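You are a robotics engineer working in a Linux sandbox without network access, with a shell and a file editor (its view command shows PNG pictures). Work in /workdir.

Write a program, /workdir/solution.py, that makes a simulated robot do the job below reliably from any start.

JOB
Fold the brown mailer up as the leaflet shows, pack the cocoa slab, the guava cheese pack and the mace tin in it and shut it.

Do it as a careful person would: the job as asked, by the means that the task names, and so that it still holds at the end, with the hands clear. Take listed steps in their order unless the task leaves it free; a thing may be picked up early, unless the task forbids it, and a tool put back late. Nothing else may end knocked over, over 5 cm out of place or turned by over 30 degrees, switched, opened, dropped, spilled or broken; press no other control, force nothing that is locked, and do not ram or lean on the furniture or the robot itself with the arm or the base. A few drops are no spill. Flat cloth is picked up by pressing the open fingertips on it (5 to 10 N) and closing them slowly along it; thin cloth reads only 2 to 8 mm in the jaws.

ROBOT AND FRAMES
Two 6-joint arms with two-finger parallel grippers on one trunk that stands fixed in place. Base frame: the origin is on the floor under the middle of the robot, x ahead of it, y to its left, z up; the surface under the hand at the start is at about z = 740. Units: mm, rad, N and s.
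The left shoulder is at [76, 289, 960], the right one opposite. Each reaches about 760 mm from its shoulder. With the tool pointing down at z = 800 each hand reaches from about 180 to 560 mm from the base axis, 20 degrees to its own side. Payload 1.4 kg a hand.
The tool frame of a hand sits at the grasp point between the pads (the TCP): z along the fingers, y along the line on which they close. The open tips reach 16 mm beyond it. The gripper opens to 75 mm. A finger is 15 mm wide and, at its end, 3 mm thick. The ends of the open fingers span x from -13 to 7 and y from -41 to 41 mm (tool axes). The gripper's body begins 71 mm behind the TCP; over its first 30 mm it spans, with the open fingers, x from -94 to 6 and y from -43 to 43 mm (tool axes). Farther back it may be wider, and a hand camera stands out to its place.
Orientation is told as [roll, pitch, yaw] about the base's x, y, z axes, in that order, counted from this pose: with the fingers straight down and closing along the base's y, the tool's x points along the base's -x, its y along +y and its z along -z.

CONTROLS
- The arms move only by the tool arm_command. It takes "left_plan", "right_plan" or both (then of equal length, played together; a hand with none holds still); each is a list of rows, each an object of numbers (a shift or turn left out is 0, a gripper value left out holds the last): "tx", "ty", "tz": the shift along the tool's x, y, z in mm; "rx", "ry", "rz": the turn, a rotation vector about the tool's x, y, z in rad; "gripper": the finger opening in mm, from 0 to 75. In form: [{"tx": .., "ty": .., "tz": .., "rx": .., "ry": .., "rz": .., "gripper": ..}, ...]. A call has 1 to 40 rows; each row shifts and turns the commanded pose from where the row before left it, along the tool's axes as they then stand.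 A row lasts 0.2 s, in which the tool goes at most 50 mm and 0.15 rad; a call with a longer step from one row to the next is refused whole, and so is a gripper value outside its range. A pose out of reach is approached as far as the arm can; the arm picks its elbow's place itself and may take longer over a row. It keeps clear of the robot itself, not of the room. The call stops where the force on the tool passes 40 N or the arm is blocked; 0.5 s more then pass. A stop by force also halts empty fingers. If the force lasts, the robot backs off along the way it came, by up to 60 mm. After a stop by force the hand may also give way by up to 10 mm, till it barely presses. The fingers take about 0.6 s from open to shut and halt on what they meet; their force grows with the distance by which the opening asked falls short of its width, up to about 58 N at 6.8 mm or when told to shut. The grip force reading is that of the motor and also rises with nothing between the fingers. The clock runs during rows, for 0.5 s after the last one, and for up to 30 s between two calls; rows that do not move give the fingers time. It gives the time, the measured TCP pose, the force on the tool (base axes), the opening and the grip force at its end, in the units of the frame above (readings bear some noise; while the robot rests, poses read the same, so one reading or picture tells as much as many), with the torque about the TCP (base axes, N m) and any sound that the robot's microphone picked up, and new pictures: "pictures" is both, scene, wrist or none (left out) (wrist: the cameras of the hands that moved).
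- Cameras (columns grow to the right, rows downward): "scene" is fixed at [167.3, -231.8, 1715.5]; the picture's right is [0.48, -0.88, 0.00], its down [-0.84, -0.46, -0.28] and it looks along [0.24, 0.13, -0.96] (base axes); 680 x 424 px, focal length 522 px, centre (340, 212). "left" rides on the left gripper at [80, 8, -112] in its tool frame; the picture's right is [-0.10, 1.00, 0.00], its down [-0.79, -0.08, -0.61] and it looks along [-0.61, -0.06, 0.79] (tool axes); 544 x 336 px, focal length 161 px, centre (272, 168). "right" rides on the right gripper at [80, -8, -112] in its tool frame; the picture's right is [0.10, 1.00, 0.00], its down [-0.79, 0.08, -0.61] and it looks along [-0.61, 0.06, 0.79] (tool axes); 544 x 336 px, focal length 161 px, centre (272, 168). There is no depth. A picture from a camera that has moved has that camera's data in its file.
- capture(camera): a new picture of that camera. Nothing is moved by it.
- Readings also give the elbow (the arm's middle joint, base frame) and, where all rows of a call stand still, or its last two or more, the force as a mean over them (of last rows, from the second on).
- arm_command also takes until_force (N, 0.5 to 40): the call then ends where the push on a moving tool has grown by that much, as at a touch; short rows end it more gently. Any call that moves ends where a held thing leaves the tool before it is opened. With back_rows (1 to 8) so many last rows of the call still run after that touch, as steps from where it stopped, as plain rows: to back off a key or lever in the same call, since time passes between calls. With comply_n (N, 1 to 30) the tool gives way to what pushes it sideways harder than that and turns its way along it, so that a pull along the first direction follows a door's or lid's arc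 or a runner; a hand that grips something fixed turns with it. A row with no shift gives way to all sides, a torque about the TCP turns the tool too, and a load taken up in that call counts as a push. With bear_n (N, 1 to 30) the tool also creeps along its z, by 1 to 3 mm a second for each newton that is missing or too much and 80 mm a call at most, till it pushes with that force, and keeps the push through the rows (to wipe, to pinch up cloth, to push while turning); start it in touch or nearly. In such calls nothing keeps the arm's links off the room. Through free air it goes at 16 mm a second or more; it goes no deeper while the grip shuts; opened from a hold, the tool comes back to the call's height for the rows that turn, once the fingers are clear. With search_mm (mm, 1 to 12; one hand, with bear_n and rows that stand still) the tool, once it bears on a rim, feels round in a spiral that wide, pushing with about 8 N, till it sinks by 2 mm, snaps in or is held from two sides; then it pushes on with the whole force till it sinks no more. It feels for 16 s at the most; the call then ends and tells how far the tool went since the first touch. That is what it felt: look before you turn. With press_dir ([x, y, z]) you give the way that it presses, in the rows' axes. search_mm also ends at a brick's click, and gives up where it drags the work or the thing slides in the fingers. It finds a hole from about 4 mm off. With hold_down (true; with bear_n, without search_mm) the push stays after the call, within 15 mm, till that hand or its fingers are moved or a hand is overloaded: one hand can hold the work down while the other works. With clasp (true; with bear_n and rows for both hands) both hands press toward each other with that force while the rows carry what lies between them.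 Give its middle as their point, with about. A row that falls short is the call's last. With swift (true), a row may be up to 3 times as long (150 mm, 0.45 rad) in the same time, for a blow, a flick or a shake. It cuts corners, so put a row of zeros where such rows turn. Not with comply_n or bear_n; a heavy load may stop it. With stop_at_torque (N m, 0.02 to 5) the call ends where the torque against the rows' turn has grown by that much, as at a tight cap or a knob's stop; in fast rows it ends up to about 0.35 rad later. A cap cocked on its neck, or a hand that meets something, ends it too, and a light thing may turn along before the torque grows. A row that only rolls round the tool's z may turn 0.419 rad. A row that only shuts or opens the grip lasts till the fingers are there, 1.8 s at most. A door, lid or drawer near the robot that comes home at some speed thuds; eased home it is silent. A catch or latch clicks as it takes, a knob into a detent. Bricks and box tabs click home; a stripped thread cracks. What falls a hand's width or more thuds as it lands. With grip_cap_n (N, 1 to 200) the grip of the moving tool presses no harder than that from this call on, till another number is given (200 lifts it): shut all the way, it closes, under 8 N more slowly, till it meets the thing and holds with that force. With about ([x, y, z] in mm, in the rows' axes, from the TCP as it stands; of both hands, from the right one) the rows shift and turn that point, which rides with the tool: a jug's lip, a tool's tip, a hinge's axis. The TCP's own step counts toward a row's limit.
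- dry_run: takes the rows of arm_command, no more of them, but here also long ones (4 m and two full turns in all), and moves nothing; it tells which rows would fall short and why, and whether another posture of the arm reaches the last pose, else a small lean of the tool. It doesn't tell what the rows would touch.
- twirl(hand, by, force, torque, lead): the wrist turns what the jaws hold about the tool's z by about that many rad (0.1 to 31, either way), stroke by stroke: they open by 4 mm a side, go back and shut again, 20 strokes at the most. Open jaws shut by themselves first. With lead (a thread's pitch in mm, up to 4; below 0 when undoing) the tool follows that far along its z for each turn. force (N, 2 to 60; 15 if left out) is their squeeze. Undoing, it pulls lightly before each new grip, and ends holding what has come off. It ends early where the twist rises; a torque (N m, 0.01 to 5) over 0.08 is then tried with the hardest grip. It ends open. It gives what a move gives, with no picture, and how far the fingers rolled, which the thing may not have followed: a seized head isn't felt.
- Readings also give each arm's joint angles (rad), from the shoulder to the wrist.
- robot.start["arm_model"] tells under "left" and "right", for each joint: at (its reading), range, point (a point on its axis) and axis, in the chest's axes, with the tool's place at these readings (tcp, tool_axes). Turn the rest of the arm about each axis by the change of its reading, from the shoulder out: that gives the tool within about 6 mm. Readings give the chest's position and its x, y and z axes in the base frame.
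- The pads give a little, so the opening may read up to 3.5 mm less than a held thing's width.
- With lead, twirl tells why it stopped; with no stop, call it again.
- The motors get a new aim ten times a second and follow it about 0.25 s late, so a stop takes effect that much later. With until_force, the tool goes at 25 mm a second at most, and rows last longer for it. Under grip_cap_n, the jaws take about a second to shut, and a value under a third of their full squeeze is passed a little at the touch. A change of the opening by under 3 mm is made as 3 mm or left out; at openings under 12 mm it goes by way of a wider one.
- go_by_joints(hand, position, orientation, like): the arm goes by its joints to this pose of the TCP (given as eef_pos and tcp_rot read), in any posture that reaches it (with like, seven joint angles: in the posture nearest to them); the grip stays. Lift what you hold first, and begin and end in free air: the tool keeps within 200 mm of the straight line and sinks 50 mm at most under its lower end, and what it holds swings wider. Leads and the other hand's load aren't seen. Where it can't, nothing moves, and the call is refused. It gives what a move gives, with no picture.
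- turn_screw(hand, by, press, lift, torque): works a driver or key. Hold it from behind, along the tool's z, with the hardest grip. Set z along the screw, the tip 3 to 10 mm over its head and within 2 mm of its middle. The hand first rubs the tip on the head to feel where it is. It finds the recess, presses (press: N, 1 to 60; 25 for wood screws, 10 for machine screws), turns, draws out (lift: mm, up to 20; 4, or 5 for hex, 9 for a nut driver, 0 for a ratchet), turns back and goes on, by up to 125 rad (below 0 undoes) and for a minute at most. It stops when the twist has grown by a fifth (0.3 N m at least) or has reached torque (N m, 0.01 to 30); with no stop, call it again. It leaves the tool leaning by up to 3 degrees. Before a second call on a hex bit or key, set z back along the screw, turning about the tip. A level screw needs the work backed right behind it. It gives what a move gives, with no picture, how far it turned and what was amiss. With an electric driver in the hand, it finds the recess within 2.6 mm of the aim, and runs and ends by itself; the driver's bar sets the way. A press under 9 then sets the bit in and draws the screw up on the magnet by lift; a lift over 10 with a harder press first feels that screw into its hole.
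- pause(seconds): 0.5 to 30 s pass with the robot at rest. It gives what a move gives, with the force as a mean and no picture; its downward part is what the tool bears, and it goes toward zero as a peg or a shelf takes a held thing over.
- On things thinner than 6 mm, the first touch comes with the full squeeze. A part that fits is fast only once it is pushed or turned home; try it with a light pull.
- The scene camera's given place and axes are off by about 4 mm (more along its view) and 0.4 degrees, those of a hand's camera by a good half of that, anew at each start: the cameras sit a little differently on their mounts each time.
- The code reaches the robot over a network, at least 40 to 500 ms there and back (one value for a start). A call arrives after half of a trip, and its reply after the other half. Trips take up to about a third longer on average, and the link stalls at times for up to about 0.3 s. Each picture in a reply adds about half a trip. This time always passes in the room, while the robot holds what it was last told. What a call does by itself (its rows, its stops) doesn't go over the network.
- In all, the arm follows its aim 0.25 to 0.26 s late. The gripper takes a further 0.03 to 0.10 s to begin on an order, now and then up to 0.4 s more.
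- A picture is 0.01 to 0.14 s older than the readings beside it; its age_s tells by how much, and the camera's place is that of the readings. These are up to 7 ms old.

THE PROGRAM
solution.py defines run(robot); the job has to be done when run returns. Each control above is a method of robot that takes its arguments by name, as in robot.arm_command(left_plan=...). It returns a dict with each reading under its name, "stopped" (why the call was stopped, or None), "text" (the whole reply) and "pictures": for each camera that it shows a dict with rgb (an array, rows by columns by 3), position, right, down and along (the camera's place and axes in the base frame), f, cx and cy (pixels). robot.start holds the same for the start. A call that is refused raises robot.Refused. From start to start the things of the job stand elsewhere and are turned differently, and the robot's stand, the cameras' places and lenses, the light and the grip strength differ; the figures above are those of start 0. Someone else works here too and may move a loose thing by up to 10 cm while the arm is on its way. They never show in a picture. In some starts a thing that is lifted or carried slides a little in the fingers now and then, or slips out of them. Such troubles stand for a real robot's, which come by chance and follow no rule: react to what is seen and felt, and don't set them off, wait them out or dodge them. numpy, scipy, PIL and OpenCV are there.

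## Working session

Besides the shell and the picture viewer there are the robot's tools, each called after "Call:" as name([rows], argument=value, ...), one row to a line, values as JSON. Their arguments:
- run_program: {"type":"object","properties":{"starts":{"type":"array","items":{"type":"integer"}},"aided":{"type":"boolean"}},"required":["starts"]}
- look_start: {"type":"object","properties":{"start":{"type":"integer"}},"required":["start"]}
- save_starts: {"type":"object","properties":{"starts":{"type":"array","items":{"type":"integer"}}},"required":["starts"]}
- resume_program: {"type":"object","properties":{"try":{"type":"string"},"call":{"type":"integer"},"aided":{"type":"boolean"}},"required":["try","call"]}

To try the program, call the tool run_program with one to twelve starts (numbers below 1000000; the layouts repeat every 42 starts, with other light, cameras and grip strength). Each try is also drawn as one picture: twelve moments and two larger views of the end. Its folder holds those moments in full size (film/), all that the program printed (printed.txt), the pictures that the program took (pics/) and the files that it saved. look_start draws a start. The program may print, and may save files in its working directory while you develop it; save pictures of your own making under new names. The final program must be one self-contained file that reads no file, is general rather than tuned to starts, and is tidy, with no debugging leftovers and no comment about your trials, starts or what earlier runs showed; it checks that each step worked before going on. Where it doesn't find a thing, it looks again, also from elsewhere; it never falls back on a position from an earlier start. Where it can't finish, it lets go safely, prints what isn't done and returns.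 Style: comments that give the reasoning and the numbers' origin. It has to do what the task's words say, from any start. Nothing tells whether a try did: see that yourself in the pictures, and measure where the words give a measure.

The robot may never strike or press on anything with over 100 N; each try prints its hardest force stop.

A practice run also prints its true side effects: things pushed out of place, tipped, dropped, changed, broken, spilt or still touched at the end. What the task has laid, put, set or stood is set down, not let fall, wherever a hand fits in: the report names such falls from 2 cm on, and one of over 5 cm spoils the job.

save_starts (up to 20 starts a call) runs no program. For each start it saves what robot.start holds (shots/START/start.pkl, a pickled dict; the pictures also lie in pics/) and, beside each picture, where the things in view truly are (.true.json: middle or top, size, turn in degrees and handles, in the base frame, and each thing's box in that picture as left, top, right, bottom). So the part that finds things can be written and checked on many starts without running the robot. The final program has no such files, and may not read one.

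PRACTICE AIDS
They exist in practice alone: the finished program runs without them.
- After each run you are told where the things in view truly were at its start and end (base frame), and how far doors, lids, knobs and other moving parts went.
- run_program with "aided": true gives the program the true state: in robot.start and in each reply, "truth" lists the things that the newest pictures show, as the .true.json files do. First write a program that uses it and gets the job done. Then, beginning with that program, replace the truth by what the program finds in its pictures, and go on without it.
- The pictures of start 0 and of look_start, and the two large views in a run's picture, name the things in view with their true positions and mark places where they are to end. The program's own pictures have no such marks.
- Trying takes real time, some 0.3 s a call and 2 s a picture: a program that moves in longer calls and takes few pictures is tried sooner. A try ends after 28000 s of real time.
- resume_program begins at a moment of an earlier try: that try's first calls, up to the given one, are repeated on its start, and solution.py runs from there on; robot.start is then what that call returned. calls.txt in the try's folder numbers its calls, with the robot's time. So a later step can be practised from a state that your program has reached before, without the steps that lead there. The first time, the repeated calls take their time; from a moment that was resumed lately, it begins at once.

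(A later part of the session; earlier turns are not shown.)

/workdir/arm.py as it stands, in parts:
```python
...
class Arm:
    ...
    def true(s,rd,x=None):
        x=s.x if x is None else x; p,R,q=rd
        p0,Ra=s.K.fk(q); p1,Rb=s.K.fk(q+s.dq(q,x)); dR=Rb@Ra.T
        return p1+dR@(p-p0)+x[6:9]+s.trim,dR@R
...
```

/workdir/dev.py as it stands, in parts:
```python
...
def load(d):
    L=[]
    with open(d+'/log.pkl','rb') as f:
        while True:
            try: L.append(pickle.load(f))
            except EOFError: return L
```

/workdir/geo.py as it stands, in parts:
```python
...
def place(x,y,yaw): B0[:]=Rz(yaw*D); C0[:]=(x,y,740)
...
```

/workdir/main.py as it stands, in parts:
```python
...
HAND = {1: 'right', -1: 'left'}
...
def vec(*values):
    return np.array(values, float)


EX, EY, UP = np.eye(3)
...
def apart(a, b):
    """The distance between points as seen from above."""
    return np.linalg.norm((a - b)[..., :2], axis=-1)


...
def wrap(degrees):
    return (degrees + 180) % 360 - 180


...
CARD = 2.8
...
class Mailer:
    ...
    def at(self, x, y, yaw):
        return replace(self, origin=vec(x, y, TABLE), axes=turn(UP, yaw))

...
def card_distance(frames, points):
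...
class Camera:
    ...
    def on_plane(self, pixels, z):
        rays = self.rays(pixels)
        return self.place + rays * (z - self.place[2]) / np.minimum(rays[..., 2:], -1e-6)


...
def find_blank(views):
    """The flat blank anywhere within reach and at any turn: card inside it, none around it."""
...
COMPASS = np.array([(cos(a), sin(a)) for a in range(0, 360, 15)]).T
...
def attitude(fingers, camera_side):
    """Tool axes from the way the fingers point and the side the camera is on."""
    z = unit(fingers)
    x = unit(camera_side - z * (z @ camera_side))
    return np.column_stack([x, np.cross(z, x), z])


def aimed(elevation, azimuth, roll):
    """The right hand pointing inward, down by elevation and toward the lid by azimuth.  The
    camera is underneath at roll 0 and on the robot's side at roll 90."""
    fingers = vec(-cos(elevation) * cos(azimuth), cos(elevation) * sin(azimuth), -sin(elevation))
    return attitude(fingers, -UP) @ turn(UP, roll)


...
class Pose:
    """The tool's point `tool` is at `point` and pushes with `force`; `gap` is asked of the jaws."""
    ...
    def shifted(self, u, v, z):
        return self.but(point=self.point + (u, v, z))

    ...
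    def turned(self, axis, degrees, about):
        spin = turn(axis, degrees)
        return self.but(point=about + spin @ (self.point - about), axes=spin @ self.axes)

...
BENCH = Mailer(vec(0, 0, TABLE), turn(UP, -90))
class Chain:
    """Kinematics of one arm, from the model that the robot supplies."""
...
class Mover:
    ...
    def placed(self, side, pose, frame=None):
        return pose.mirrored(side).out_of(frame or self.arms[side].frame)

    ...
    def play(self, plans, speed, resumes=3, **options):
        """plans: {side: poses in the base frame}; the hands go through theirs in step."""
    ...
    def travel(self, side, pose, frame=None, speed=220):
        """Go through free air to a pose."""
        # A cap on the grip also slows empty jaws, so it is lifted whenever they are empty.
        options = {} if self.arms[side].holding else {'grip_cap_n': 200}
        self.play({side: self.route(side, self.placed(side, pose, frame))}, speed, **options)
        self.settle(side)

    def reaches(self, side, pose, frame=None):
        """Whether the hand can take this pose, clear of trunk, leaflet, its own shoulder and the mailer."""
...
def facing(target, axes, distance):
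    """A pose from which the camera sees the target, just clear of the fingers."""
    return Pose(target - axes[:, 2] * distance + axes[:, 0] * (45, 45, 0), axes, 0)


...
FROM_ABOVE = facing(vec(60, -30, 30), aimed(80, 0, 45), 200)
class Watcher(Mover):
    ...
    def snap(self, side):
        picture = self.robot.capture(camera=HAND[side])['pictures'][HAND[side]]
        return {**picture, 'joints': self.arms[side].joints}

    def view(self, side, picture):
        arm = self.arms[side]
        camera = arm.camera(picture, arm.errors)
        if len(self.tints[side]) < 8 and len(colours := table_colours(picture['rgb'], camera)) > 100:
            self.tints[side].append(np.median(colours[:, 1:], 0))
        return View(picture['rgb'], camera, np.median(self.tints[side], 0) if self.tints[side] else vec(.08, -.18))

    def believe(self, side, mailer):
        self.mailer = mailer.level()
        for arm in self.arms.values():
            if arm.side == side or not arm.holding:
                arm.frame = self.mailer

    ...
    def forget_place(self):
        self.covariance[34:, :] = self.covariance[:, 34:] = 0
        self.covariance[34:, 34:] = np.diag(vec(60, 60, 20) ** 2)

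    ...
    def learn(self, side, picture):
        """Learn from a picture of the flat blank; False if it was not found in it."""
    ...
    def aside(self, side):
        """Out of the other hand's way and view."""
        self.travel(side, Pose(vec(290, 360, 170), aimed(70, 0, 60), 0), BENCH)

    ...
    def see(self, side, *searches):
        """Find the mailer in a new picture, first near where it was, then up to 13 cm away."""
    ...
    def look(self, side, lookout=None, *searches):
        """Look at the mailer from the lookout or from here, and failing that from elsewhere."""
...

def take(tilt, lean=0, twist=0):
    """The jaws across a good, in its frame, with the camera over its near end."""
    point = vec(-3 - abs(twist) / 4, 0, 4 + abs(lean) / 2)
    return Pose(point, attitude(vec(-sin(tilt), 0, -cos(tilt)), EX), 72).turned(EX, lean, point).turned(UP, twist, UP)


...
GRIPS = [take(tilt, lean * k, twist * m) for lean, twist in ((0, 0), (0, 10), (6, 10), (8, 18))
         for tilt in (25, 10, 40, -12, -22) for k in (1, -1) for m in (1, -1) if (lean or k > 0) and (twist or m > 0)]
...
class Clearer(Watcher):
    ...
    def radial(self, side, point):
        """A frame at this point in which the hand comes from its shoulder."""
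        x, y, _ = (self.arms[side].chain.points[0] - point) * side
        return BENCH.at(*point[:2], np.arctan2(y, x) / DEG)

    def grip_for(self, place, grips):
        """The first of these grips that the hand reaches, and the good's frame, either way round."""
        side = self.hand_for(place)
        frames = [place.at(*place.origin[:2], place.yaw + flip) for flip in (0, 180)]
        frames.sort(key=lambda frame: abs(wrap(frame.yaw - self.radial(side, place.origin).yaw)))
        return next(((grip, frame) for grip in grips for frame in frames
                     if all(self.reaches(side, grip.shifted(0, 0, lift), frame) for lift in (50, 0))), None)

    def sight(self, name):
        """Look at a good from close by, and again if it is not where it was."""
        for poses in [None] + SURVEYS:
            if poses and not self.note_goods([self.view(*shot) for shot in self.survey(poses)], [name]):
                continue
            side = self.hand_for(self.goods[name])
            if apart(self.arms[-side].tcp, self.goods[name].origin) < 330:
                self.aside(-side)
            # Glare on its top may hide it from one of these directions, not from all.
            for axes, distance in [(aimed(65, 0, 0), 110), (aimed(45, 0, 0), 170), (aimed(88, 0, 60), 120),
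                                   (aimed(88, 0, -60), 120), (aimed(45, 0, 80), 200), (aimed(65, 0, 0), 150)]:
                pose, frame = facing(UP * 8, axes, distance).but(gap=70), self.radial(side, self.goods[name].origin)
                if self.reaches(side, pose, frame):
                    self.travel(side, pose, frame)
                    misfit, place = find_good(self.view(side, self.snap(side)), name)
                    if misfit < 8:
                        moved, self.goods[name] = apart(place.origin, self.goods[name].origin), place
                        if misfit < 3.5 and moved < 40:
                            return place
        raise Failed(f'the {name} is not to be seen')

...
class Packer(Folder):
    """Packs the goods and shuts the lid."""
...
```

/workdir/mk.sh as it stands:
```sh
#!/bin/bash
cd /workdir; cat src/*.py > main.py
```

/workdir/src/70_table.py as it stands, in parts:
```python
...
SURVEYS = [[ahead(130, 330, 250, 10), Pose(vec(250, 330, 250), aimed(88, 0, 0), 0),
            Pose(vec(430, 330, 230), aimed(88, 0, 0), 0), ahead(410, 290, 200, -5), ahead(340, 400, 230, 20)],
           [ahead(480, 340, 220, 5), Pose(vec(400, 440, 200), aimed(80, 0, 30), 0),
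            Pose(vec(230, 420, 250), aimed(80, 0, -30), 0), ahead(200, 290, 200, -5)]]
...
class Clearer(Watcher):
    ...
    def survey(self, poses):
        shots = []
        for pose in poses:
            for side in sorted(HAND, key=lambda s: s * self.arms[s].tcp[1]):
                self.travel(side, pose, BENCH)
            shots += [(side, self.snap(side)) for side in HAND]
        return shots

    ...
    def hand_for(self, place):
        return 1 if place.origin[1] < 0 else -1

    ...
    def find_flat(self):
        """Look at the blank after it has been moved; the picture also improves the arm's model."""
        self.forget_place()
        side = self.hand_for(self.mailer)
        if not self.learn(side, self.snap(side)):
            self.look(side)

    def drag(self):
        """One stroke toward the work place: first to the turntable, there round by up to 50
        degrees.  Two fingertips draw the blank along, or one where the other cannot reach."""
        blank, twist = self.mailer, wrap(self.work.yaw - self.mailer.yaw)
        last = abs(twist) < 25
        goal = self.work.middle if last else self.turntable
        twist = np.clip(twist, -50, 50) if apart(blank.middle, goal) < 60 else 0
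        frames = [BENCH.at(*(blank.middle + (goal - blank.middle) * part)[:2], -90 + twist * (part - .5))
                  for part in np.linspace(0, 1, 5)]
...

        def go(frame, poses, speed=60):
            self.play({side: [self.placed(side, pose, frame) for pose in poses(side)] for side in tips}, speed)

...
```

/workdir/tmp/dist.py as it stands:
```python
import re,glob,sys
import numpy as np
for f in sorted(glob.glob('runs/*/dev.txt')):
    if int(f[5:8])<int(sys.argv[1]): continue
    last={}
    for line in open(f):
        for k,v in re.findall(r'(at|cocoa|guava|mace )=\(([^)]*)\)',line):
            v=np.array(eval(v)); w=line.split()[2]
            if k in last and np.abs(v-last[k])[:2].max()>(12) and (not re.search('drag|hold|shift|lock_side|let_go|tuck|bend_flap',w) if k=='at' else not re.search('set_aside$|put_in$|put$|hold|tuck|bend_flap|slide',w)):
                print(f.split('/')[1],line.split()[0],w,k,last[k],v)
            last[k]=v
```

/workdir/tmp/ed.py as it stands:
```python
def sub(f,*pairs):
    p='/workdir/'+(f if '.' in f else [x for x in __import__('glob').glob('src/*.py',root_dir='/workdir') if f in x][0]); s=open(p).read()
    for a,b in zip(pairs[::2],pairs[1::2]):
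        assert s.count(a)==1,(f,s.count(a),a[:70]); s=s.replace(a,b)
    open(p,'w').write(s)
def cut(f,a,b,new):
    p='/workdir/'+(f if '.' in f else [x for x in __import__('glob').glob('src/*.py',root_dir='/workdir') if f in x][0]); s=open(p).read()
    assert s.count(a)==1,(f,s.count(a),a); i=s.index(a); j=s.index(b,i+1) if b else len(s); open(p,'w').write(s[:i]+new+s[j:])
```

View /workdir/tmp/o.png

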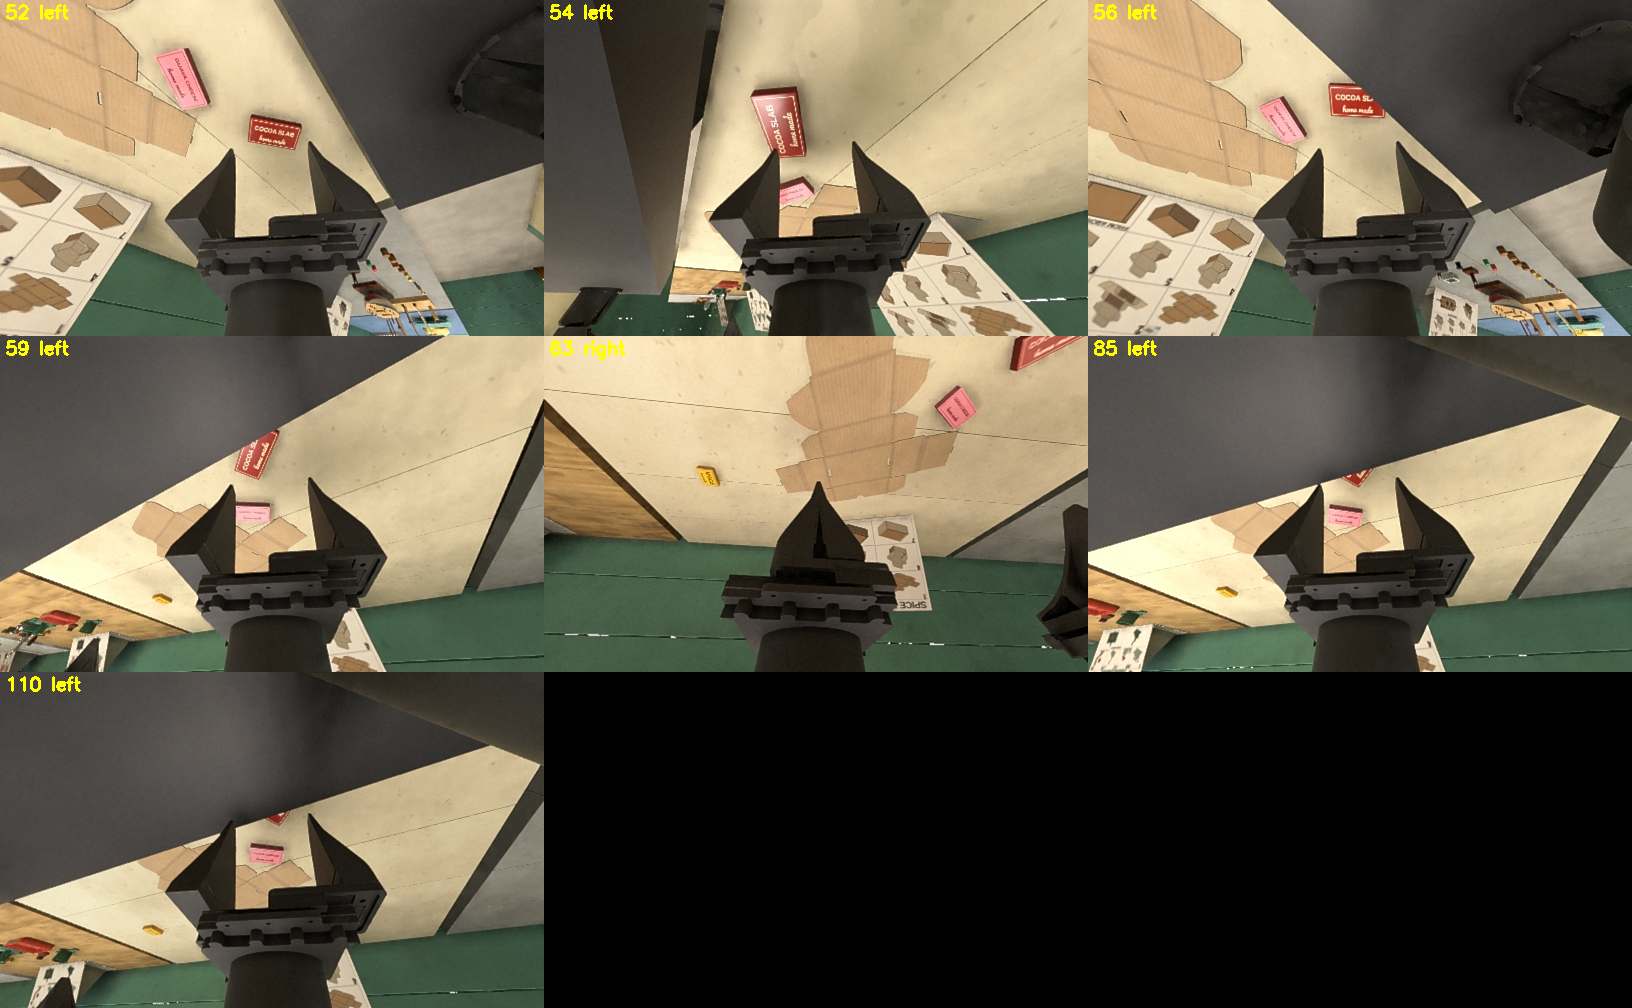

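```bash
cd /workdir && cat src/50_motion.py; sed -n 50,90p src/10_base.py; cat tmp/cover.py | head -50
```

```text
# ---------------------------------------------------------------- moving

class Mover:
    """Plays poses on the robot.  Poses are given for the right hand in a frame, by default
    the mailer's as that hand last saw it, and are mirrored for the left."""
    ROW = .2  # s

    def __init__(self, robot):
        self.robot = robot
        self.arms = {side: Arm(side, robot.start) for side in HAND}
        self.mailer = None
        self.board = np.full(MAP_POINTS.shape[:2], 999, 'f4')  # distance from the leaflet
        self.clicks = 0

    def take(self, reply):
        for arm in self.arms.values():
            arm.read(reply)
        self.clicks += 'click' in str(reply.get('heard', ''))
        return reply

    def wait(self, seconds):
        self.take(self.robot.pause(seconds=seconds))

    def placed(self, side, pose, frame=None):
        return pose.mirrored(side).out_of(frame or self.arms[side].frame)

    def where(self, side, tool=TIP, frame=None):
        """The pose that the hand has reached."""
        arm = self.arms[side]
        return arm.actual(tool * (1, side, 1)).into(frame or arm.frame).mirrored(side)

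    def between(self, arm, start, seed, end, count):
        """Poses and joints along a straight line of the tool point.  Large turns follow the
        joints, so that the wrist never takes the short way into its stop."""
        origin, spin = start.tcp + start.axes @ end.tool, log_rot(start.axes.T @ end.axes)
        by_joints = (seed, arm.solve(end)[0]) if np.linalg.norm(spin) > 1 else None
        for part in np.arange(1, count + 1) / count:
            axes = start.axes @ rot(spin * part)
            if by_joints and part < 1:
                axes = arm.chain.forward(by_joints[0] + (by_joints[1] - by_joints[0]) * part)[1]
            pose = end.but(point=origin + (end.point - origin) * part, axes=axes,
                           force=start.force + (end.force - start.force) * part)
            seed = arm.solve(pose, seed)[0]
            yield pose, seed

    def rows_to(self, ends, speed):
        """Rows that take the arms, in step, to these poses ({arm: pose in the base frame})."""
        count = max(max(np.linalg.norm(end.point - arm.goal.tcp - arm.goal.axes @ end.tool) / (speed * self.ROW),
                        np.linalg.norm(log_rot(arm.goal.axes.T @ end.axes)) / .12,
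                        np.linalg.norm(end.force - arm.goal.force) / 3, 1) for arm, end in ends.items())
        paths = [list(self.between(arm, arm.goal, arm.seed, end, int(np.ceil(count)))) for arm, end in ends.items()]
        for step in zip(*paths):
            commands = [arm.command_for(*part) for arm, part in zip(ends, step)]
            spins = [log_rot(arm.command[1].T @ axes) for arm, (_, axes) in zip(ends, commands)]
            shifts = [tcp - arm.command[0] for arm, (tcp, _) in zip(ends, commands)]
            pieces = int(max(np.linalg.norm(shifts, axis=1).max() / 49, np.linalg.norm(spins, axis=1).max() / .148)) + 1
            for piece in range(pieces):
                rows = {}
                for arm, (pose, _), shift, spin in zip(ends, step, shifts, spins):
                    axes = arm.command[1] @ rot(spin * piece / pieces)
                    row = dict(zip(('tx', 'ty', 'tz', 'rx', 'ry', 'rz'), (np.r_[shift @ axes, spin] / pieces).tolist()))
                    rows[arm.side] = row if pose.gap is None else {**row, 'gripper': float(pose.gap)}
                yield rows
            for arm, (pose, joints), command in zip(ends, step, commands):
                arm.command, arm.goal, arm.seed = command, pose, joints

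    def play(self, plans, speed, resumes=3, **options):
        """plans: {side: poses in the base frame}; the hands go through theirs in step."""
        def from_pose(k):
            return {side: poses[k:] or poses[-1:] for side, poses in plans.items()}

        rows = [(k, row) for k in range(max(map(len, plans.values())))
                for row in self.rows_to({self.arms[side]: poses[0] for side, poses in from_pose(k).items()}, speed)]
        for first in range(0, len(rows), 40):
            batch = rows[first:first + 40]
            why = self.take(self.robot.arm_command(
                **{HAND[side] + '_plan': [row[side] for _, row in batch] for side in plans}, **options))['stopped']
            if why:
                for arm in self.arms.values():
                    arm.adopt_reading()
                # Card that gives between working jaws is taken for a lost load: no reason to give up.
                lost = any(arm.holding and arm.name + ' hand' in why for arm in self.arms.values())
                row = re.search(r'row (\d+)', why)
                if lost or 'left the tool' not in why or not resumes:
                    raise Mishap(why)
                return self.play(from_pose(batch[:int(row[1]) if row else 40][-1][0]), speed, resumes - 1, **options)

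    def move(self, side, poses, speed=100, frame=None, other=None, **options):
        """Go through the poses in straight lines, the other hand through `other` if given."""
        plans = {side: poses, **({-side: other} if other else {})}
        self.play({s: [self.placed(s, pose, frame) for pose in plan] for s, plan in plans.items()}, speed, **options)

    def sweep(self, side, path, *stages):
        """Follow path(angle, force) through these (angle, force) stages, 10 degrees at a time."""
        steps = [np.linspace(a, b, int(abs(b[0] - a[0]) / 10) + 2)[1:] for a, b in zip(stages, stages[1:])]
        self.move(side, [path(*step) for step in np.concatenate([stages[:1]] + steps)], 60)

    def follow(self, side, poses, lead=np.zeros(3)):
        """Go through the poses one by one, aiming beyond each by as much as the soft arm has
        lagged so far.  Returns that lead."""
        for pose in poses:
            self.move(side, [pose.shifted(*lead)], 60)
            lead = lead + .8 * (pose.point - self.where(side, pose.tool).point)
            lead = lead * min(1, 35 / np.linalg.norm(lead))
        return lead

    def settle(self, side):
        """In free air the arm rests close to its command.  If not, the robot has cut a move
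        short, and the reading is the better guess of what it now commands."""
        arm = self.arms[side]
        if np.linalg.norm(arm.tcp - arm.command[0]) > 6 or np.linalg.norm(log_rot(arm.axes.T @ arm.command[1])) > .04:
            goal = arm.goal
            arm.adopt_reading()
            self.play({side: [goal]}, 100)

    def room(self, arm, route, gap):
        """The least clearance along a route from the mailer, the table and the other arm."""
        other = self.arms[-arm.side]
        theirs, their_radii = other.spheres(other.seed, other.gap)
        frames = self.mailer.frames() if self.mailer else None
        start, seed, found = arm.goal, arm.seed, []
        for end in route:
            count = np.linalg.norm(end.tcp - start.tcp) / 16 + np.linalg.norm(log_rot(start.axes.T @ end.axes)) / .13
            for pose, seed in self.between(arm, start, seed, end, int(count) + 1):
                centres, radii = arm.spheres(seed, gap)
                apart = np.linalg.norm(centres[::3, None] - theirs[::3], axis=2) - radii[::3, None] - their_radii[::3]
                found.append(min((centres[:, 2] - radii).min() - TABLE - 12, apart.min() - 50,
                                 (on_map(self.board, centres) - radii).min(),
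                                 (card_distance(frames, centres) - radii).min() if frames else 99,
                                 25 - np.linalg.norm(arm.chain.forward(seed)[0] + arm.errors[6:9] - pose.tcp)))
            start = end
        return np.array(found)

    def route(self, side, target):
        """The first of some ways, from direct to high and wide, that keeps clear of everything."""
        arm = self.arms[side]
        frame = self.mailer or BENCH
        ends = [arm.goal.but(gap=target.gap, force=np.zeros(3)), target]
        ends = [pose.into(frame).mirrored(side) for pose in ends]
        gap = max(arm.gap, target.gap or 0)
        best = -np.inf, None
        for wide, high, first in [(0, 0, 0)] + [(u, z, f) for u, z in ((0, 110), (200, 0), (0, 170), (230, 130), (270, 200), (0, 320))
                                                for f in ((0, 1, 2) if u and z else (0,))]:
            def via(pose, u, z):
                return pose.but(point=vec(max(pose.point[0], u) if u else pose.point[0], pose.point[1], max(pose.point[2], z)))
            way = [via(ends[0], wide * (first == 1), high * (first == 2)), via(ends[0], wide, high), via(ends[1], wide, high),
                   via(ends[1], wide * (first == 1), high * (first == 2)), ends[1]]
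            way = [self.placed(side, pose, frame) for before, pose in zip(ends[:1] + way, way)
                   if pose is ends[1] or np.linalg.norm(pose.point - before.point) > 1 or pose.axes is not before.axes]
            room = self.room(arm, way, gap)
            # The ends are given, so less room is asked close to them.
            steps = np.arange(len(room))
            wanted = np.minimum(12, np.minimum(room[0] + 2 * steps, room[-1] + 2 * steps[::-1]))
            if (room - wanted).min() > best[0]:
                best = (room - wanted).min(), way
            if best[0] > -1:
                break
        return best[1]

    def travel(self, side, pose, frame=None, speed=220):
        """Go through free air to a pose."""
        # A cap on the grip also slows empty jaws, so it is lifted whenever they are empty.
        options = {} if self.arms[side].holding else {'grip_cap_n': 200}
        self.play({side: self.route(side, self.placed(side, pose, frame))}, speed, **options)
        self.settle(side)

    def reaches(self, side, pose, frame=None):
        """Whether the hand can take this pose, clear of trunk, leaflet, its own shoulder and the mailer."""
        arm = self.arms[side]
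        joints, miss = arm.solve(self.placed(side, pose, frame))
        centres, radii = arm.spheres(joints, pose.gap or 0)
        tcp, axes = arm.chain.forward(joints - arm.joint_errors(joints, arm.errors))[:2]
        return (miss + np.linalg.norm(off_trunk(tcp, axes)[0] - tcp) < 1 and (on_map(self.board, centres) - radii).min() > 12
                and apart(tcp + axes @ (95, 0, -112), arm.chain.points[0]) > 88
                and (card_distance(self.mailer.frames(), centres) - radii).min() > -3)




def cos(degrees):
    return np.cos(degrees * DEG)


def sin(degrees):
    return np.sin(degrees * DEG)


def wrap(degrees):
    return (degrees + 180) % 360 - 180


def skew(v):
    return np.array([[0, -v[2], v[1]], [v[2], 0, -v[0]], [-v[1], v[0], 0]])


def rot(rotvec):
    angle = np.sqrt(np.dot(rotvec, rotvec)) + 1e-12
    k = skew(np.asarray(rotvec) / angle)
    return np.eye(3) + np.sin(angle) * k + (1 - np.cos(angle)) * k @ k


def turn(axis, degrees):
    return rot(np.asarray(axis) * degrees * DEG)


def log_rot(matrix):
    return Rotation.from_matrix(matrix).as_rotvec()


def nearest_rotation(matrix):
    u, _, v = np.linalg.svd(matrix)
    return u @ v


# coverage of grips: number of 12 yaws without a grip
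import sys,pickle; sys.path.insert(0,'/workdir')
import numpy as np, dev, main as M
from main import *
from multiprocessing import Pool
c=pickle.load(open('runs/082_start3/ck46.pkl','rb')); p=M.Packer.__new__(M.Packer); p.__dict__.update(c['d'])
g=p.grip_for(BENCH.at(638.5,-369.3,106),GRIPS); print([k for k,q in enumerate(GRIPS) if q is g[0]],len(GRIPS))
p.board=p.board*0+999
def f(xy): return sum(p.grip_for(BENCH.at(*xy,yaw),GRIPS) is None for yaw in range(0,180,20))
xs=[160,200,240,280,560,600,630,660,690,720]; ys=[-20,-100,-200,-300,-400,-500]
with Pool(8) as P: r=P.map(f,[(x,y) for y in ys for x in xs])
print(xs); print(np.c_[ys,np.array(r).reshape(len(ys),-1)])
```

```bash
cd /workdir && cat src/40_arm.py
```

```text
# ---------------------------------------------------------------- the arms

TIP = vec(0, 0, 16)  # the fingertips, from the TCP


def attitude(fingers, camera_side):
    """Tool axes from the way the fingers point and the side the camera is on."""
    z = unit(fingers)
    x = unit(camera_side - z * (z @ camera_side))
    return np.column_stack([x, np.cross(z, x), z])


def aimed(elevation, azimuth, roll):
    """The right hand pointing inward, down by elevation and toward the lid by azimuth.  The
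    camera is underneath at roll 0 and on the robot's side at roll 90."""
    fingers = vec(-cos(elevation) * cos(azimuth), cos(elevation) * sin(azimuth), -sin(elevation))
    return attitude(fingers, -UP) @ turn(UP, roll)


@dataclass(frozen=True)
class Pose:
    """The tool's point `tool` is at `point` and pushes with `force`; `gap` is asked of the jaws."""
    point: np.ndarray
    axes: np.ndarray
    gap: float = None
    tool: np.ndarray = field(default_factory=TIP.copy)
    force: np.ndarray = field(default_factory=lambda: np.zeros(3))

    @property
    def tcp(self):
        return self.point - self.axes @ self.tool

    def but(self, **changes):
        return replace(self, **changes)

    def shifted(self, u, v, z):
        return self.but(point=self.point + (u, v, z))

    def backed(self, distance):
        return self.but(point=self.point - self.axes[:, 2] * distance)

    def pressing(self, down):
        return self.but(force=-UP * down)

    def turned(self, axis, degrees, about):
        spin = turn(axis, degrees)
        return self.but(point=about + spin @ (self.point - about), axes=spin @ self.axes)

    def mirrored(self, side):
        across, jaws = vec(side, 1, 1), vec(1, side, 1)
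        return Pose(self.point * across, across[:, None] * self.axes * jaws, self.gap,
                    self.tool * jaws, self.force * across)

    def out_of(self, frame):
        return self.but(point=frame.origin + frame.axes @ self.point, axes=frame.axes @ self.axes,
                        force=frame.axes @ self.force)

    def into(self, frame):
        return self.but(point=(self.point - frame.origin) @ frame.axes, axes=frame.axes.T @ self.axes,
                        force=self.force @ frame.axes)


# A frame laid out like that of a mailer square to the robot, for moves about the table.
BENCH = Mailer(vec(0, 0, TABLE), turn(UP, -90))


class Chain:
    """Kinematics of one arm, from the model that the robot supplies."""
    JOINTS = [0, 1, 3, 4, 5, 6]  # the model's third joint is a dummy

    def __init__(self, model, chest):
        self.home, self.limits, self.points, self.axes = (
            np.array(model[key])[self.JOINTS] for key in ('at', 'range', 'point', 'axis'))
        self.limits = self.limits + np.c_[[.02, .02, .2, .02, .02, .02], [-.02] * 6]  # the elbow stays bent
        self.points = self.points + chest
        self.axes = self.axes / np.linalg.norm(self.axes, axis=1)[:, None]
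        self.skews = np.array([skew(a) for a in self.axes])
        self.tcp = np.array(model['tcp']) + chest
        self.tool = nearest_rotation(np.array(model['tool_axes']).T)

    def forward(self, joints):
        """The TCP, the tool's axes, and a point on and the axis of each joint."""
        change = (joints - self.home)[:, None, None]
        spins = np.eye(3) + np.sin(change) * self.skews + (1 - np.cos(change)) * self.skews @ self.skews
        total, shift, points, axes = np.eye(3), np.zeros(3), [], []
        for spin, point, axis in zip(spins, self.points, self.axes):
            points.append(total @ point + shift)
            axes.append(total @ axis)
            total = total @ spin
            shift = points[-1] - total @ point
        return total @ self.tcp + shift, total @ self.tool, np.array(points), np.array(axes)

    def jacobian(self, joints, tool):
        tcp, tool_axes, points, axes = self.forward(joints)
        return np.cross(axes, tcp + tool_axes @ tool - points).T

    def inverse(self, pose, joints, offset):
        """The nearest joints that give a pose, within limits shifted by offset, and by how many
        mm they miss it.  Where a joint is at its stop, the attitude gives way and not the point."""
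        low, high = self.limits.T + offset
        for _ in range(50):
            tcp, turned, points, axes = self.forward(joints)
            place = tcp + turned @ pose.tool
            shift, spin = pose.point - place, log_rot(pose.axes @ turned.T)
            miss = np.linalg.norm(np.r_[shift, 200 * spin])
            slopes = np.vstack([np.cross(axes, place - points).T, 40 * axes.T])
            pull = slopes.T @ np.r_[shift, 40 * spin]
            free = np.ones(6, bool)
            for _ in range(2):
                step = np.linalg.solve((slopes * free).T @ (slopes * free) + 20 * np.eye(6), pull * free)
                free &= np.where(step > 0, joints < high, joints > low)
            if abs(step).max() < 1e-4:
                break
            joints = np.clip(joints + step * min(1, .4 / abs(step).max()), low, high)
        return joints, miss


def hand_spheres(gap, side):
    """Spheres (x, y, z, radius) in tool axes that cover fingers, body, wrist and camera."""
    spheres = []
    for up in 2, 10, 20, 32, 44, 56, 68:
        heel, half = np.interp(up, [0, 15, 35, 50, 63], [-6, -22, -42, -60, -95]), np.interp(up, [0, 35, 70], [1.5, 4, 11])
        spheres += [(x, k * (gap / 2 + half), 16 - up, half) for k in (-1, 1)
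                    for x in np.linspace(heel + half, 6 - half, int((6 - heel) / 16) + 2)]
    spheres += [(x, y, z, 14) for x in (-80, -56, -32, -8) for y in (-29, 0, 29) for z in (-70, -88)]
    spheres += [(-44, 0, z, 33) for z in range(-200, -100, 25)]
    spheres += [(x, 8 * side, -118, 8 if x < 70 else 16) for x in range(0, 90, 14)]
    return np.array(spheres)


def off_trunk(tcp, axes):
    """The pose leant about the fingertips until the robot accepts it: its trunk bars x < 177 below z = 865."""
    tip = tcp + axes @ TIP
    body = [(x, y, z) for x in (-94, -44, 6) for y in (-43, 43) for z in (-101, -71)]
    for corner in body + [(97, -15, -112), (97, 15, -112)]:
        lever = axes @ (corner - TIP)
        x, _, z = tip + lever
        if (short := np.interp(z, [875, 900], [181, 100]) - x) > 0 and z < 900:
            across = np.cross(lever, EX)
            axes = rot(across * min(short, 40) / (across @ across)) @ axes
    return tip - axes @ TIP, axes


class Arm:
    """One arm: what it was told, what it reads, and how far its readings are from the truth."""
    # Spread of its errors: 6 joint zeros (rad), shoulder place (mm), camera place (mm) and
    # turn (rad) on the hand, and the sag of two wrist joints (rad per N m).
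    SPREAD = vec(.02, .015, .02, .05, .04, .04, 12, 5, 5, 2, 2, 2.5, .005, .005, .005, .003, .003)
    STIFFNESS = vec(80, 80, 80, 12, 12, 12) * 1000  # N mm/rad, from pushes against the table
    GIVE = .55   # mm/N that the fingers bend sideways without the motors knowing
    LONGER = 3   # mm by which the tips touch the table sooner than they look to

    def __init__(self, side, start):
        self.side, self.name = side, HAND[side]
        self.chain = Chain(start['arm_model'][self.name], np.array(start['chest position']))
        self.errors = np.zeros(len(self.SPREAD))
        self.read(start)
        picture = start['pictures'][self.name]
        self.mount_axes = self.axes.T @ self.picture_axes(picture)
        self.mount_told = (picture['position'] - self.tcp) @ self.axes
        self.frame = BENCH     # where this hand believes the mailer to be
        self.holding = None    # the pose with which it holds something
        self.adopt_reading()

    def read(self, reply):
        self.tcp = np.array(reply[self.name + '_eef_pos'])
        self.axes = Rotation.from_euler('xyz', reply[self.name + '_tcp_rot']).as_matrix() * (-1, 1, -1)
        self.joints = np.array(reply[self.name + '_joint angles'])[Chain.JOINTS]
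        self.gap, self.squeeze = reply[self.name + '_finger_gap'], reply[self.name + '_gripper_force']

    def adopt_reading(self):
        """Take the pose that is read as the one commanded, as the robot does after a stop."""
        self.command, self.seed = (self.tcp, self.axes), self.joints
        self.goal = self.actual(TIP)

    def joint_errors(self, joints, errors):
        tcp, tool_axes, points, axes = self.chain.forward(joints)
        levers = (tcp + tool_axes @ vec(-44, 0, -110) - points[3:5]) / 1000  # to the hand's 10 N of weight
        sag = (.007 + errors[15:17]) * (axes[3:5] * np.cross(levers, -10 * UP)).sum(1)
        return errors[:6] + np.r_[0, 0, 0, sag, 0]

    def corrected(self, tcp, axes, joints, errors):
        read = self.chain.forward(joints)
        true = self.chain.forward(joints + self.joint_errors(joints, errors))
        spin = true[1] @ read[1].T
        return true[0] + spin @ (tcp - read[0]) + errors[6:9], spin @ axes

    def actual(self, tool):
        """Where that point of the tool is, by the corrected readings."""
        tcp, axes = self.corrected(self.tcp, self.axes, self.joints, self.errors)
        return Pose(tcp + axes @ tool - UP * self.LONGER, axes, None, tool)

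    @staticmethod
    def picture_axes(picture):
        return nearest_rotation(np.array([picture['right'], picture['down'], picture['along']]).T)

    def camera(self, picture, errors, on_hand=False):
        """The true camera of a picture, in the base frame or in the tool's."""
        tcp, axes = np.zeros(3), np.eye(3)
        if not on_hand:
            axes = self.picture_axes(picture) @ self.mount_axes.T
            tcp, axes = self.corrected(picture['position'] - axes @ self.mount_told, axes, picture['joints'], errors)
        return Camera(tcp + axes @ (vec(80, -8 * self.side, -112) + errors[9:12]),
                      axes @ self.mount_axes @ rot(errors[12:15]),
                      picture['f'], vec(picture['cx'], picture['cy']) - .5)

    def offset(self, pose, joints):
        """True joints less the commanded ones: soft joints push by being aimed beyond."""
        return (self.joint_errors(joints, self.errors)
                - pose.force @ self.chain.jacobian(joints, pose.tool) / self.STIFFNESS)

    def solve(self, pose, seed=None):
        """True joints that put the tool at a pose, and by how many mm they miss it."""
        axis = pose.axes[:, 2]
        point = pose.point + self.GIVE * (pose.force - axis * (pose.force @ axis)) + UP * self.LONGER - self.errors[6:9]
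        if seed is None:
            reach = point - self.chain.points[0]
            seed = vec(self.side * np.arctan2(reach[1], reach[0]), .4, 1.5, 1, 1.57, 0)
        return self.chain.inverse(pose.but(point=point), seed, self.offset(pose, seed))

    def command_for(self, pose, joints):
        return off_trunk(*self.chain.forward(joints - self.offset(pose, joints))[:2])

    def spheres(self, joints, gap):
        """Centres and radii of spheres over the hand and the forearm."""
        tcp, axes, points, _ = self.chain.forward(joints)
        hand = HAND_SPHERES[self.side][int(round(gap / 5))]
        centres = np.r_[tcp + hand[:, :3] @ axes.T, np.linspace(points[2], points[3], 7), points[4:5]]
        return centres + self.errors[6:9] - UP * self.LONGER, np.r_[hand[:, 3], [38] * 8]


HAND_SPHERES = {side: [hand_spheres(gap, -side) for gap in range(0, 80, 5)] for side in HAND}
```

```bash
cd /workdir && cat > tmp/cover2.py <<'E'
import sys,pickle; sys.path.insert(0,'/workdir')
import numpy as np, dev, main as M
from main import *
from multiprocessing import Pool
c=pickle.load(open('runs/085_start143/ck50.pkl','rb')); p=M.Packer.__new__(M.Packer); p.__dict__.update(c['d'])
g=p.grip_for(BENCH.at(200,208,129),GRIPS); print(g and [k for k,q in enumerate(GRIPS) if q is g[0]],len(GRIPS))
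p.board=p.board*0+999
def f(xy): return sum(p.grip_for(BENCH.at(*xy,yaw),GRIPS) is None for yaw in range(0,180,20))
xs=[160,180,200,220,240,280,600,630,660,690,720]; ys=[20,100,200,300,400,500,600]
with Pool(8) as P: r=P.map(f,[(x,y) for y in ys for x in xs])
print(xs); print(np.c_[ys,np.array(r).reshape(len(ys),-1)])
E
time python tmp/cover2.py; python tmp/dist.py 085 2>&1 | tail -20; python - <<'E'
import json,glob,numpy as np
P=[]
for s in range(42):
    d={}
    for f in glob.glob(f'/workdir/shots/{s}/pics/*.true.json'):
        j=json.load(open(f)); j=j if isinstance(j,list) else j.get('things',j.get('truth'))
        for t in j:
            if t['name'] in('cocoa slab','guava cheese pack','mace tin'): d[t['name'][:1]]=t['centre'][:2]
    P+=[(s,k,*map(int,v)) for k,v in d.items()]
print(sorted(P,key=lambda p:p[2])[:14]); print(sorted(P,key=lambda p:-np.hypot(p[2]-76,abs(p[3])-289))[:10])
E
```

```text
[3] 55
[160, 180, 200, 220, 240, 280, 600, 630, 660, 690, 720]
[[ 20   4   2   0   0   0   0   1   3   9   9   9]
 [100   4   2   0   0   0   0   0   0   2   9   9]
 [200   4   2   0   0   0   0   0   0   1   3   9]
 [300   7   2   0   0   0   0   0   0   0   2   9]
 [400   4   2   0   0   0   0   0   0   1   3   9]
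 [500   4   1   0   0   0   0   0   0   2   9   9]
 [600   4   1   0   0   0   0   1   3   9   9   9]]
085_start143 53 set_aside/pick/travel cocoa [260 277 748 129   0] [247 262 748 129   0]
085_start143 54 set_aside/pick cocoa [247 262 748 129   0] [229 240 748 128   0]
085_start143 55 set_aside/sight/travel cocoa [229 240 748 128   0] [200 208 748 129   0]
085_start26 63 set_aside/pick/travel cocoa [282 249 748  96   0] [251 212 748  96   0]
[(4, 'g', 218, 274), (8, 'c', 229, 371), (33, 'm', 232, -441), (4, 'c', 237, 364), (36, 'c', 241, 285), (10, 'g', 246, 278), (5, 'c', 250, 339), (17, 'c', 260, 277), (36, 'm', 264, -390), (6, 'm', 273, -498), (26, 'c', 282, 249), (16, 'm', 286, -460), (20, 'c', 286, 192), (37, 'c', 287, 393)]
[(23, 'm', 669, -411), (22, 'c', 651, 362), (30, 'g', 654, 248), (11, 'g', 623, 126), (3, 'm', 626, -364), (3, 'g', 613, 189), (0, 'g', 599, 133), (31, 'c', 612, 264), (15, 'c', 596, 205), (14, 'm', 584, -426)]
real	1m29.540s
user	2m54.407s
sys	0m0.110s
```

```bash
cd /workdir && python - <<'E'
import sys; sys.path.insert(0,'tmp')
from ed import *
sub('70', """

def take(tilt, lean=0, twist=0):""", """# Close views of a good.  Glare on its top may hide it from one of these directions, not from all.
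LOOKOUTS = [facing(UP * 8, aimed(*angles), distance).but(gap=70)
            for *angles, distance in [(65, 0, 0, 110), (45, 0, 0, 170), (88, 0, 60, 120), (88, 0, -60, 120), (45, 0, 80, 200),
                                      (65, 0, 0, 150), (88, 0, 100, 120), (88, 0, -100, 120), (88, 0, 80, 170), (88, 0, -80, 170)]]


def take(tilt, lean=0, twist=0):""",
"""            # Glare on its top may hide it from one of these directions, not from all.
            for axes, distance in [(aimed(65, 0, 0), 110), (aimed(45, 0, 0), 170), (aimed(88, 0, 60), 120),
                                   (aimed(88, 0, -60), 120), (aimed(45, 0, 80), 200), (aimed(65, 0, 0), 150)]:
                pose, frame = facing(UP * 8, axes, distance).but(gap=70), self.radial(side, self.goods[name].origin)
                if self.reaches(side, pose, frame):
""", """            for pose in LOOKOUTS:
                frame = self.radial(side, self.goods[name].origin)
                # From further back than x = 165 the trunk's edge may be in the way.
                if self.placed(side, pose, frame).camera[0] > 165 and self.reaches(side, pose, frame):
""")
sub('40', """    def but(self, **changes):""", """    @property
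    def camera(self):
        return self.tcp + self.axes @ (80, 0, -112)

    def but(self, **changes):""")
E
./mk.sh; cat > tmp/cover3.py <<'E'
import sys,pickle; sys.path.insert(0,'/workdir')
import numpy as np, dev, main as M
from main import *
c=pickle.load(open('runs/085_start143/ck50.pkl','rb')); p=M.Packer.__new__(M.Packer); p.__dict__.update(c['d'])
p.board=p.board*0+999
def f(x,y):
    fr=p.radial(-1,vec(x,y,740))
    return ''.join('0123456789abcdef'[k] for k,q in enumerate(LOOKOUTS) if p.placed(-1,q,fr).camera[0]>165 and p.reaches(-1,q,fr))
xs=[170,200,240,280,320,360,500,630,690]; print('    ',*[f'{x:<11}' for x in xs])
for y in [20,100,200,250,300,350,400,500,600]: print(f'{y:4}',*[f'{f(x,y):11}' for x in xs])
E
python tmp/cover3.py
```

```text
     170         200         240         280         320         360         500         630         690        
  20 379         379         379         3679        0236789     02356789    0145        0145        14         
 100 379         379         379         36789       236789      02356789    01234567    0145        0145       
 200 379         379         3679        236789      236789      236789      0123456789  0145        0145       
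 250 79          3679        36789       236789      236789      236789      0123456789  0145        0145       
 300 67          6789        236789      236789      236789      236789      0123456789  0145        0145       
 350 68          2678        26789       236789      236789      236789      0123456789  0145        0145       
 400 268         268         2678        236789      236789      236789      0123456789  0145        0145       
 500 268         268         268         26789       2346789     023456789   01234567    0145        0145       
 600 2468        2468        2468        24678       023456789   023456789   0145        0145        14         
```

```bash
cd /workdir && cat > tmp/beam.py <<'E'
import sys,pickle; sys.path.insert(0,'/workdir')
import numpy as np, dev, main as M
from main import *
c=pickle.load(open('runs/085_start143/ck50.pkl','rb')); p=M.Packer.__new__(M.Packer); p.__dict__.update(c['d'])
L={e['n']:e for e in dev.load('runs/085_start143')}
for n,px in [(52,(330,85)),(56,(1380-1088,108)),(59,(279,430-336)),(85,(1345-1088,477-336)),(110,(265,812-672))]:
    e=L[n]; pic={**e['pictures']['left'],'joints':np.array(L[n-1]['left_joint angles'])[Chain.JOINTS]}
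    cam=p.arms[-1].camera(pic,p.arms[-1].errors)
    print(n,cam.place.round(),[(z,cam.on_plane(np.array(px,float),z)[0].round()) for z in (740,790,810,830,850)])
E
python tmp/beam.py
```

```text
52 [178. 187. 998.] [(740, np.float64(154.0)), (790, np.float64(159.0)), (810, np.float64(161.0)), (830, np.float64(163.0)), (850, np.float64(164.0))]
56 [ 140.  174. 1001.] [(740, np.float64(191.0)), (790, np.float64(181.0)), (810, np.float64(177.0)), (830, np.float64(173.0)), (850, np.float64(169.0))]
59 [ 137.  284. 1001.] [(740, np.float64(194.0)), (790, np.float64(183.0)), (810, np.float64(178.0)), (830, np.float64(174.0)), (850, np.float64(170.0))]
85 [  96.  247. 1000.] [(740, np.float64(228.0)), (790, np.float64(203.0)), (810, np.float64(192.0)), (830, np.float64(182.0)), (850, np.float64(172.0))]
110 [ 90. 242. 998.] [(740, np.float64(220.0)), (790, np.float64(195.0)), (810, np.float64(185.0)), (830, np.float64(174.0)), (850, np.float64(164.0))]
```

```bash
cd /workdir && python - <<'E'
import sys; sys.path.insert(0,'tmp')
from ed import *
sub('70', """                # From further back than x = 165 the trunk's edge may be in the way.
                if self.placed(side, pose, frame).camera[0] > 165 and self.reaches(side, pose, frame):
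""", """                if sees_past_trunk(self.placed(side, pose, frame), frame.origin - 48 * EX) and self.reaches(side, pose, frame):
""", """def take(tilt, lean=0, twist=0):""", '''def sees_past_trunk(pose, point):
    """Whether the camera's line of sight to a point clears the trunk's edge at x = 167, z = 860."""
    x, _, z = pose.tcp + pose.axes @ (80, 0, -112)
    return np.interp(860, [point[2], z], [point[0], x]) > 167


def take(tilt, lean=0, twist=0):''',
'''        """Look at the blank after it has been moved; the picture also improves the arm's model."""
        self.forget_place()
        side = self.hand_for(self.mailer)
        if not self.learn(side, self.snap(side)):
            self.look(side)
''','''        """Look at the blank after it has been moved; the picture also improves the arm's model.
        False if the hands had to leave their places to find it."""
        self.forget_place()
        side = self.hand_for(self.mailer)
        if self.learn(side, self.snap(side)) or self.see(side):
            return True
        score, blank = find_blank([self.view(*shot) for shot in self.survey(SURVEYS[0][:3])])
        if score > .45:
            self.believe(side, blank)
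        self.aside(-side)
        self.look(side, FROM_ABOVE)
        return False
''')
cut('70','    def drag(self):','        def go(frame, poses, speed=60):','''    def fingertips(self, frame):
        """Poses in this frame for both fingertips, as wide apart as leaves them well inside the card."""
        tips = {}
        for side in HAND:
            for u in range(110, 50, -5):
                tips[side] = Pose(vec(u, 0, CARD), attitude(vec(-.3, 0, -1), vec(1, -.5, 0)), 0)
                around = self.placed(side, tips[side], frame).point + 14 * np.c_[COMPASS.T, np.zeros(24)]
                if card_distance(self.mailer.frames(), around).max() < 2:
                    break
        return tips

    def drag(self):
        """One stroke toward the work place: first to the turntable, there round by up to 50
        degrees.  Where only one fingertip reaches the blank, it is drawn along but not turned."""
        def stroke(twist):
            return [BENCH.at(*(blank.middle + (goal - blank.middle) * part)[:2], -90 + twist * (part - .5))
                    for part in np.linspace(0, 1, 5)]

        def hover():
            for side in sorted(tips, key=lambda s: apart(self.arms[s].tcp, blank.middle)):
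                self.travel(side, tips[side].shifted(0, 0, 50), frames[0])

        def go(frame, poses, speed=60):
            self.play({side: [self.placed(side, pose, frame) for pose in poses(side)] for side in tips}, speed)

        blank, wanted = self.mailer, wrap(self.work.yaw - self.mailer.yaw)
        goal = self.work.middle if abs(wanted) < 25 else self.turntable
        for most in (50, 30, 15, 0) if apart(blank.middle, goal) < 60 else (0,):
            frames = stroke(twist := np.clip(wanted, -most, most))
            tips = self.fingertips(frames[0])
            if all(self.reaches(side, tips[side].shifted(0, 0, 50), frames[0]) for side in HAND):
                break
        else:
            side = self.hand_for(blank)
            tips = {side: tips[side].but(point=vec(0, 0, CARD))}
            self.aside(-side)
        hover()
        stayed = self.find_flat()
        if apart(self.mailer.middle, blank.middle) > 12:
            return
        if not stayed:
            hover()
@@''')
E
grep -n "@@" -A14 src/70_table.py; cat tmp/ed.py; python - <<'E'
import sys; sys.path.insert(0,'/workdir/tmp')
from ed import *
sub('40', """    @property
    def camera(self):
        return self.tcp + self.axes @ (80, 0, -112)

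""","")
E
```

```text
277:@@        def go(frame, poses, speed=60):
278-            self.play({side: [self.placed(side, pose, frame) for pose in poses(side)] for side in tips}, speed)
279-
280-        force, lead = 7 / len(tips), dict.fromkeys(tips, np.zeros(3))
281-        go(frames[0], lambda side: touch(tips[side], force))
282-        self.play({side: [self.placed(side, tips[side].pressing(force), f) for f in frames[1:]] for side in tips}, 60)
283-        for _ in range(2):  # the soft arms lag by a centimetre or two
284-            for side in tips:
285-                lead[side] = lead[side] + (tips[side].point - self.where(side, frame=frames[-1]).point) * (1, 1, 0)
286-            go(frames[-1], lambda side: [tips[side].pressing(force).shifted(*lead[side])])
287-        go(frames[-1], lambda side: [tips[side], tips[side].shifted(0, 0, 90)], 100)
288-        axes = turn(UP, twist) @ blank.axes
289-        self.believe(1, replace(blank, origin=goal - axes[:, 1] * 45, axes=axes))
290-        self.find_flat()
291-
def sub(f,*pairs):
    p='/workdir/'+(f if '.' in f else [x for x in __import__('glob').glob('src/*.py',root_dir='/workdir') if f in x][0]); s=open(p).read()
    for a,b in zip(pairs[::2],pairs[1::2]):
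        assert s.count(a)==1,(f,s.count(a),a[:70]); s=s.replace(a,b)
    open(p,'w').write(s)
def cut(f,a,b,new):
    p='/workdir/'+(f if '.' in f else [x for x in __import__('glob').glob('src/*.py',root_dir='/workdir') if f in x][0]); s=open(p).read()
    assert s.count(a)==1,(f,s.count(a),a); i=s.index(a); j=s.index(b,i+1) if b else len(s); open(p,'w').write(s[:i]+new+s[j:])
```

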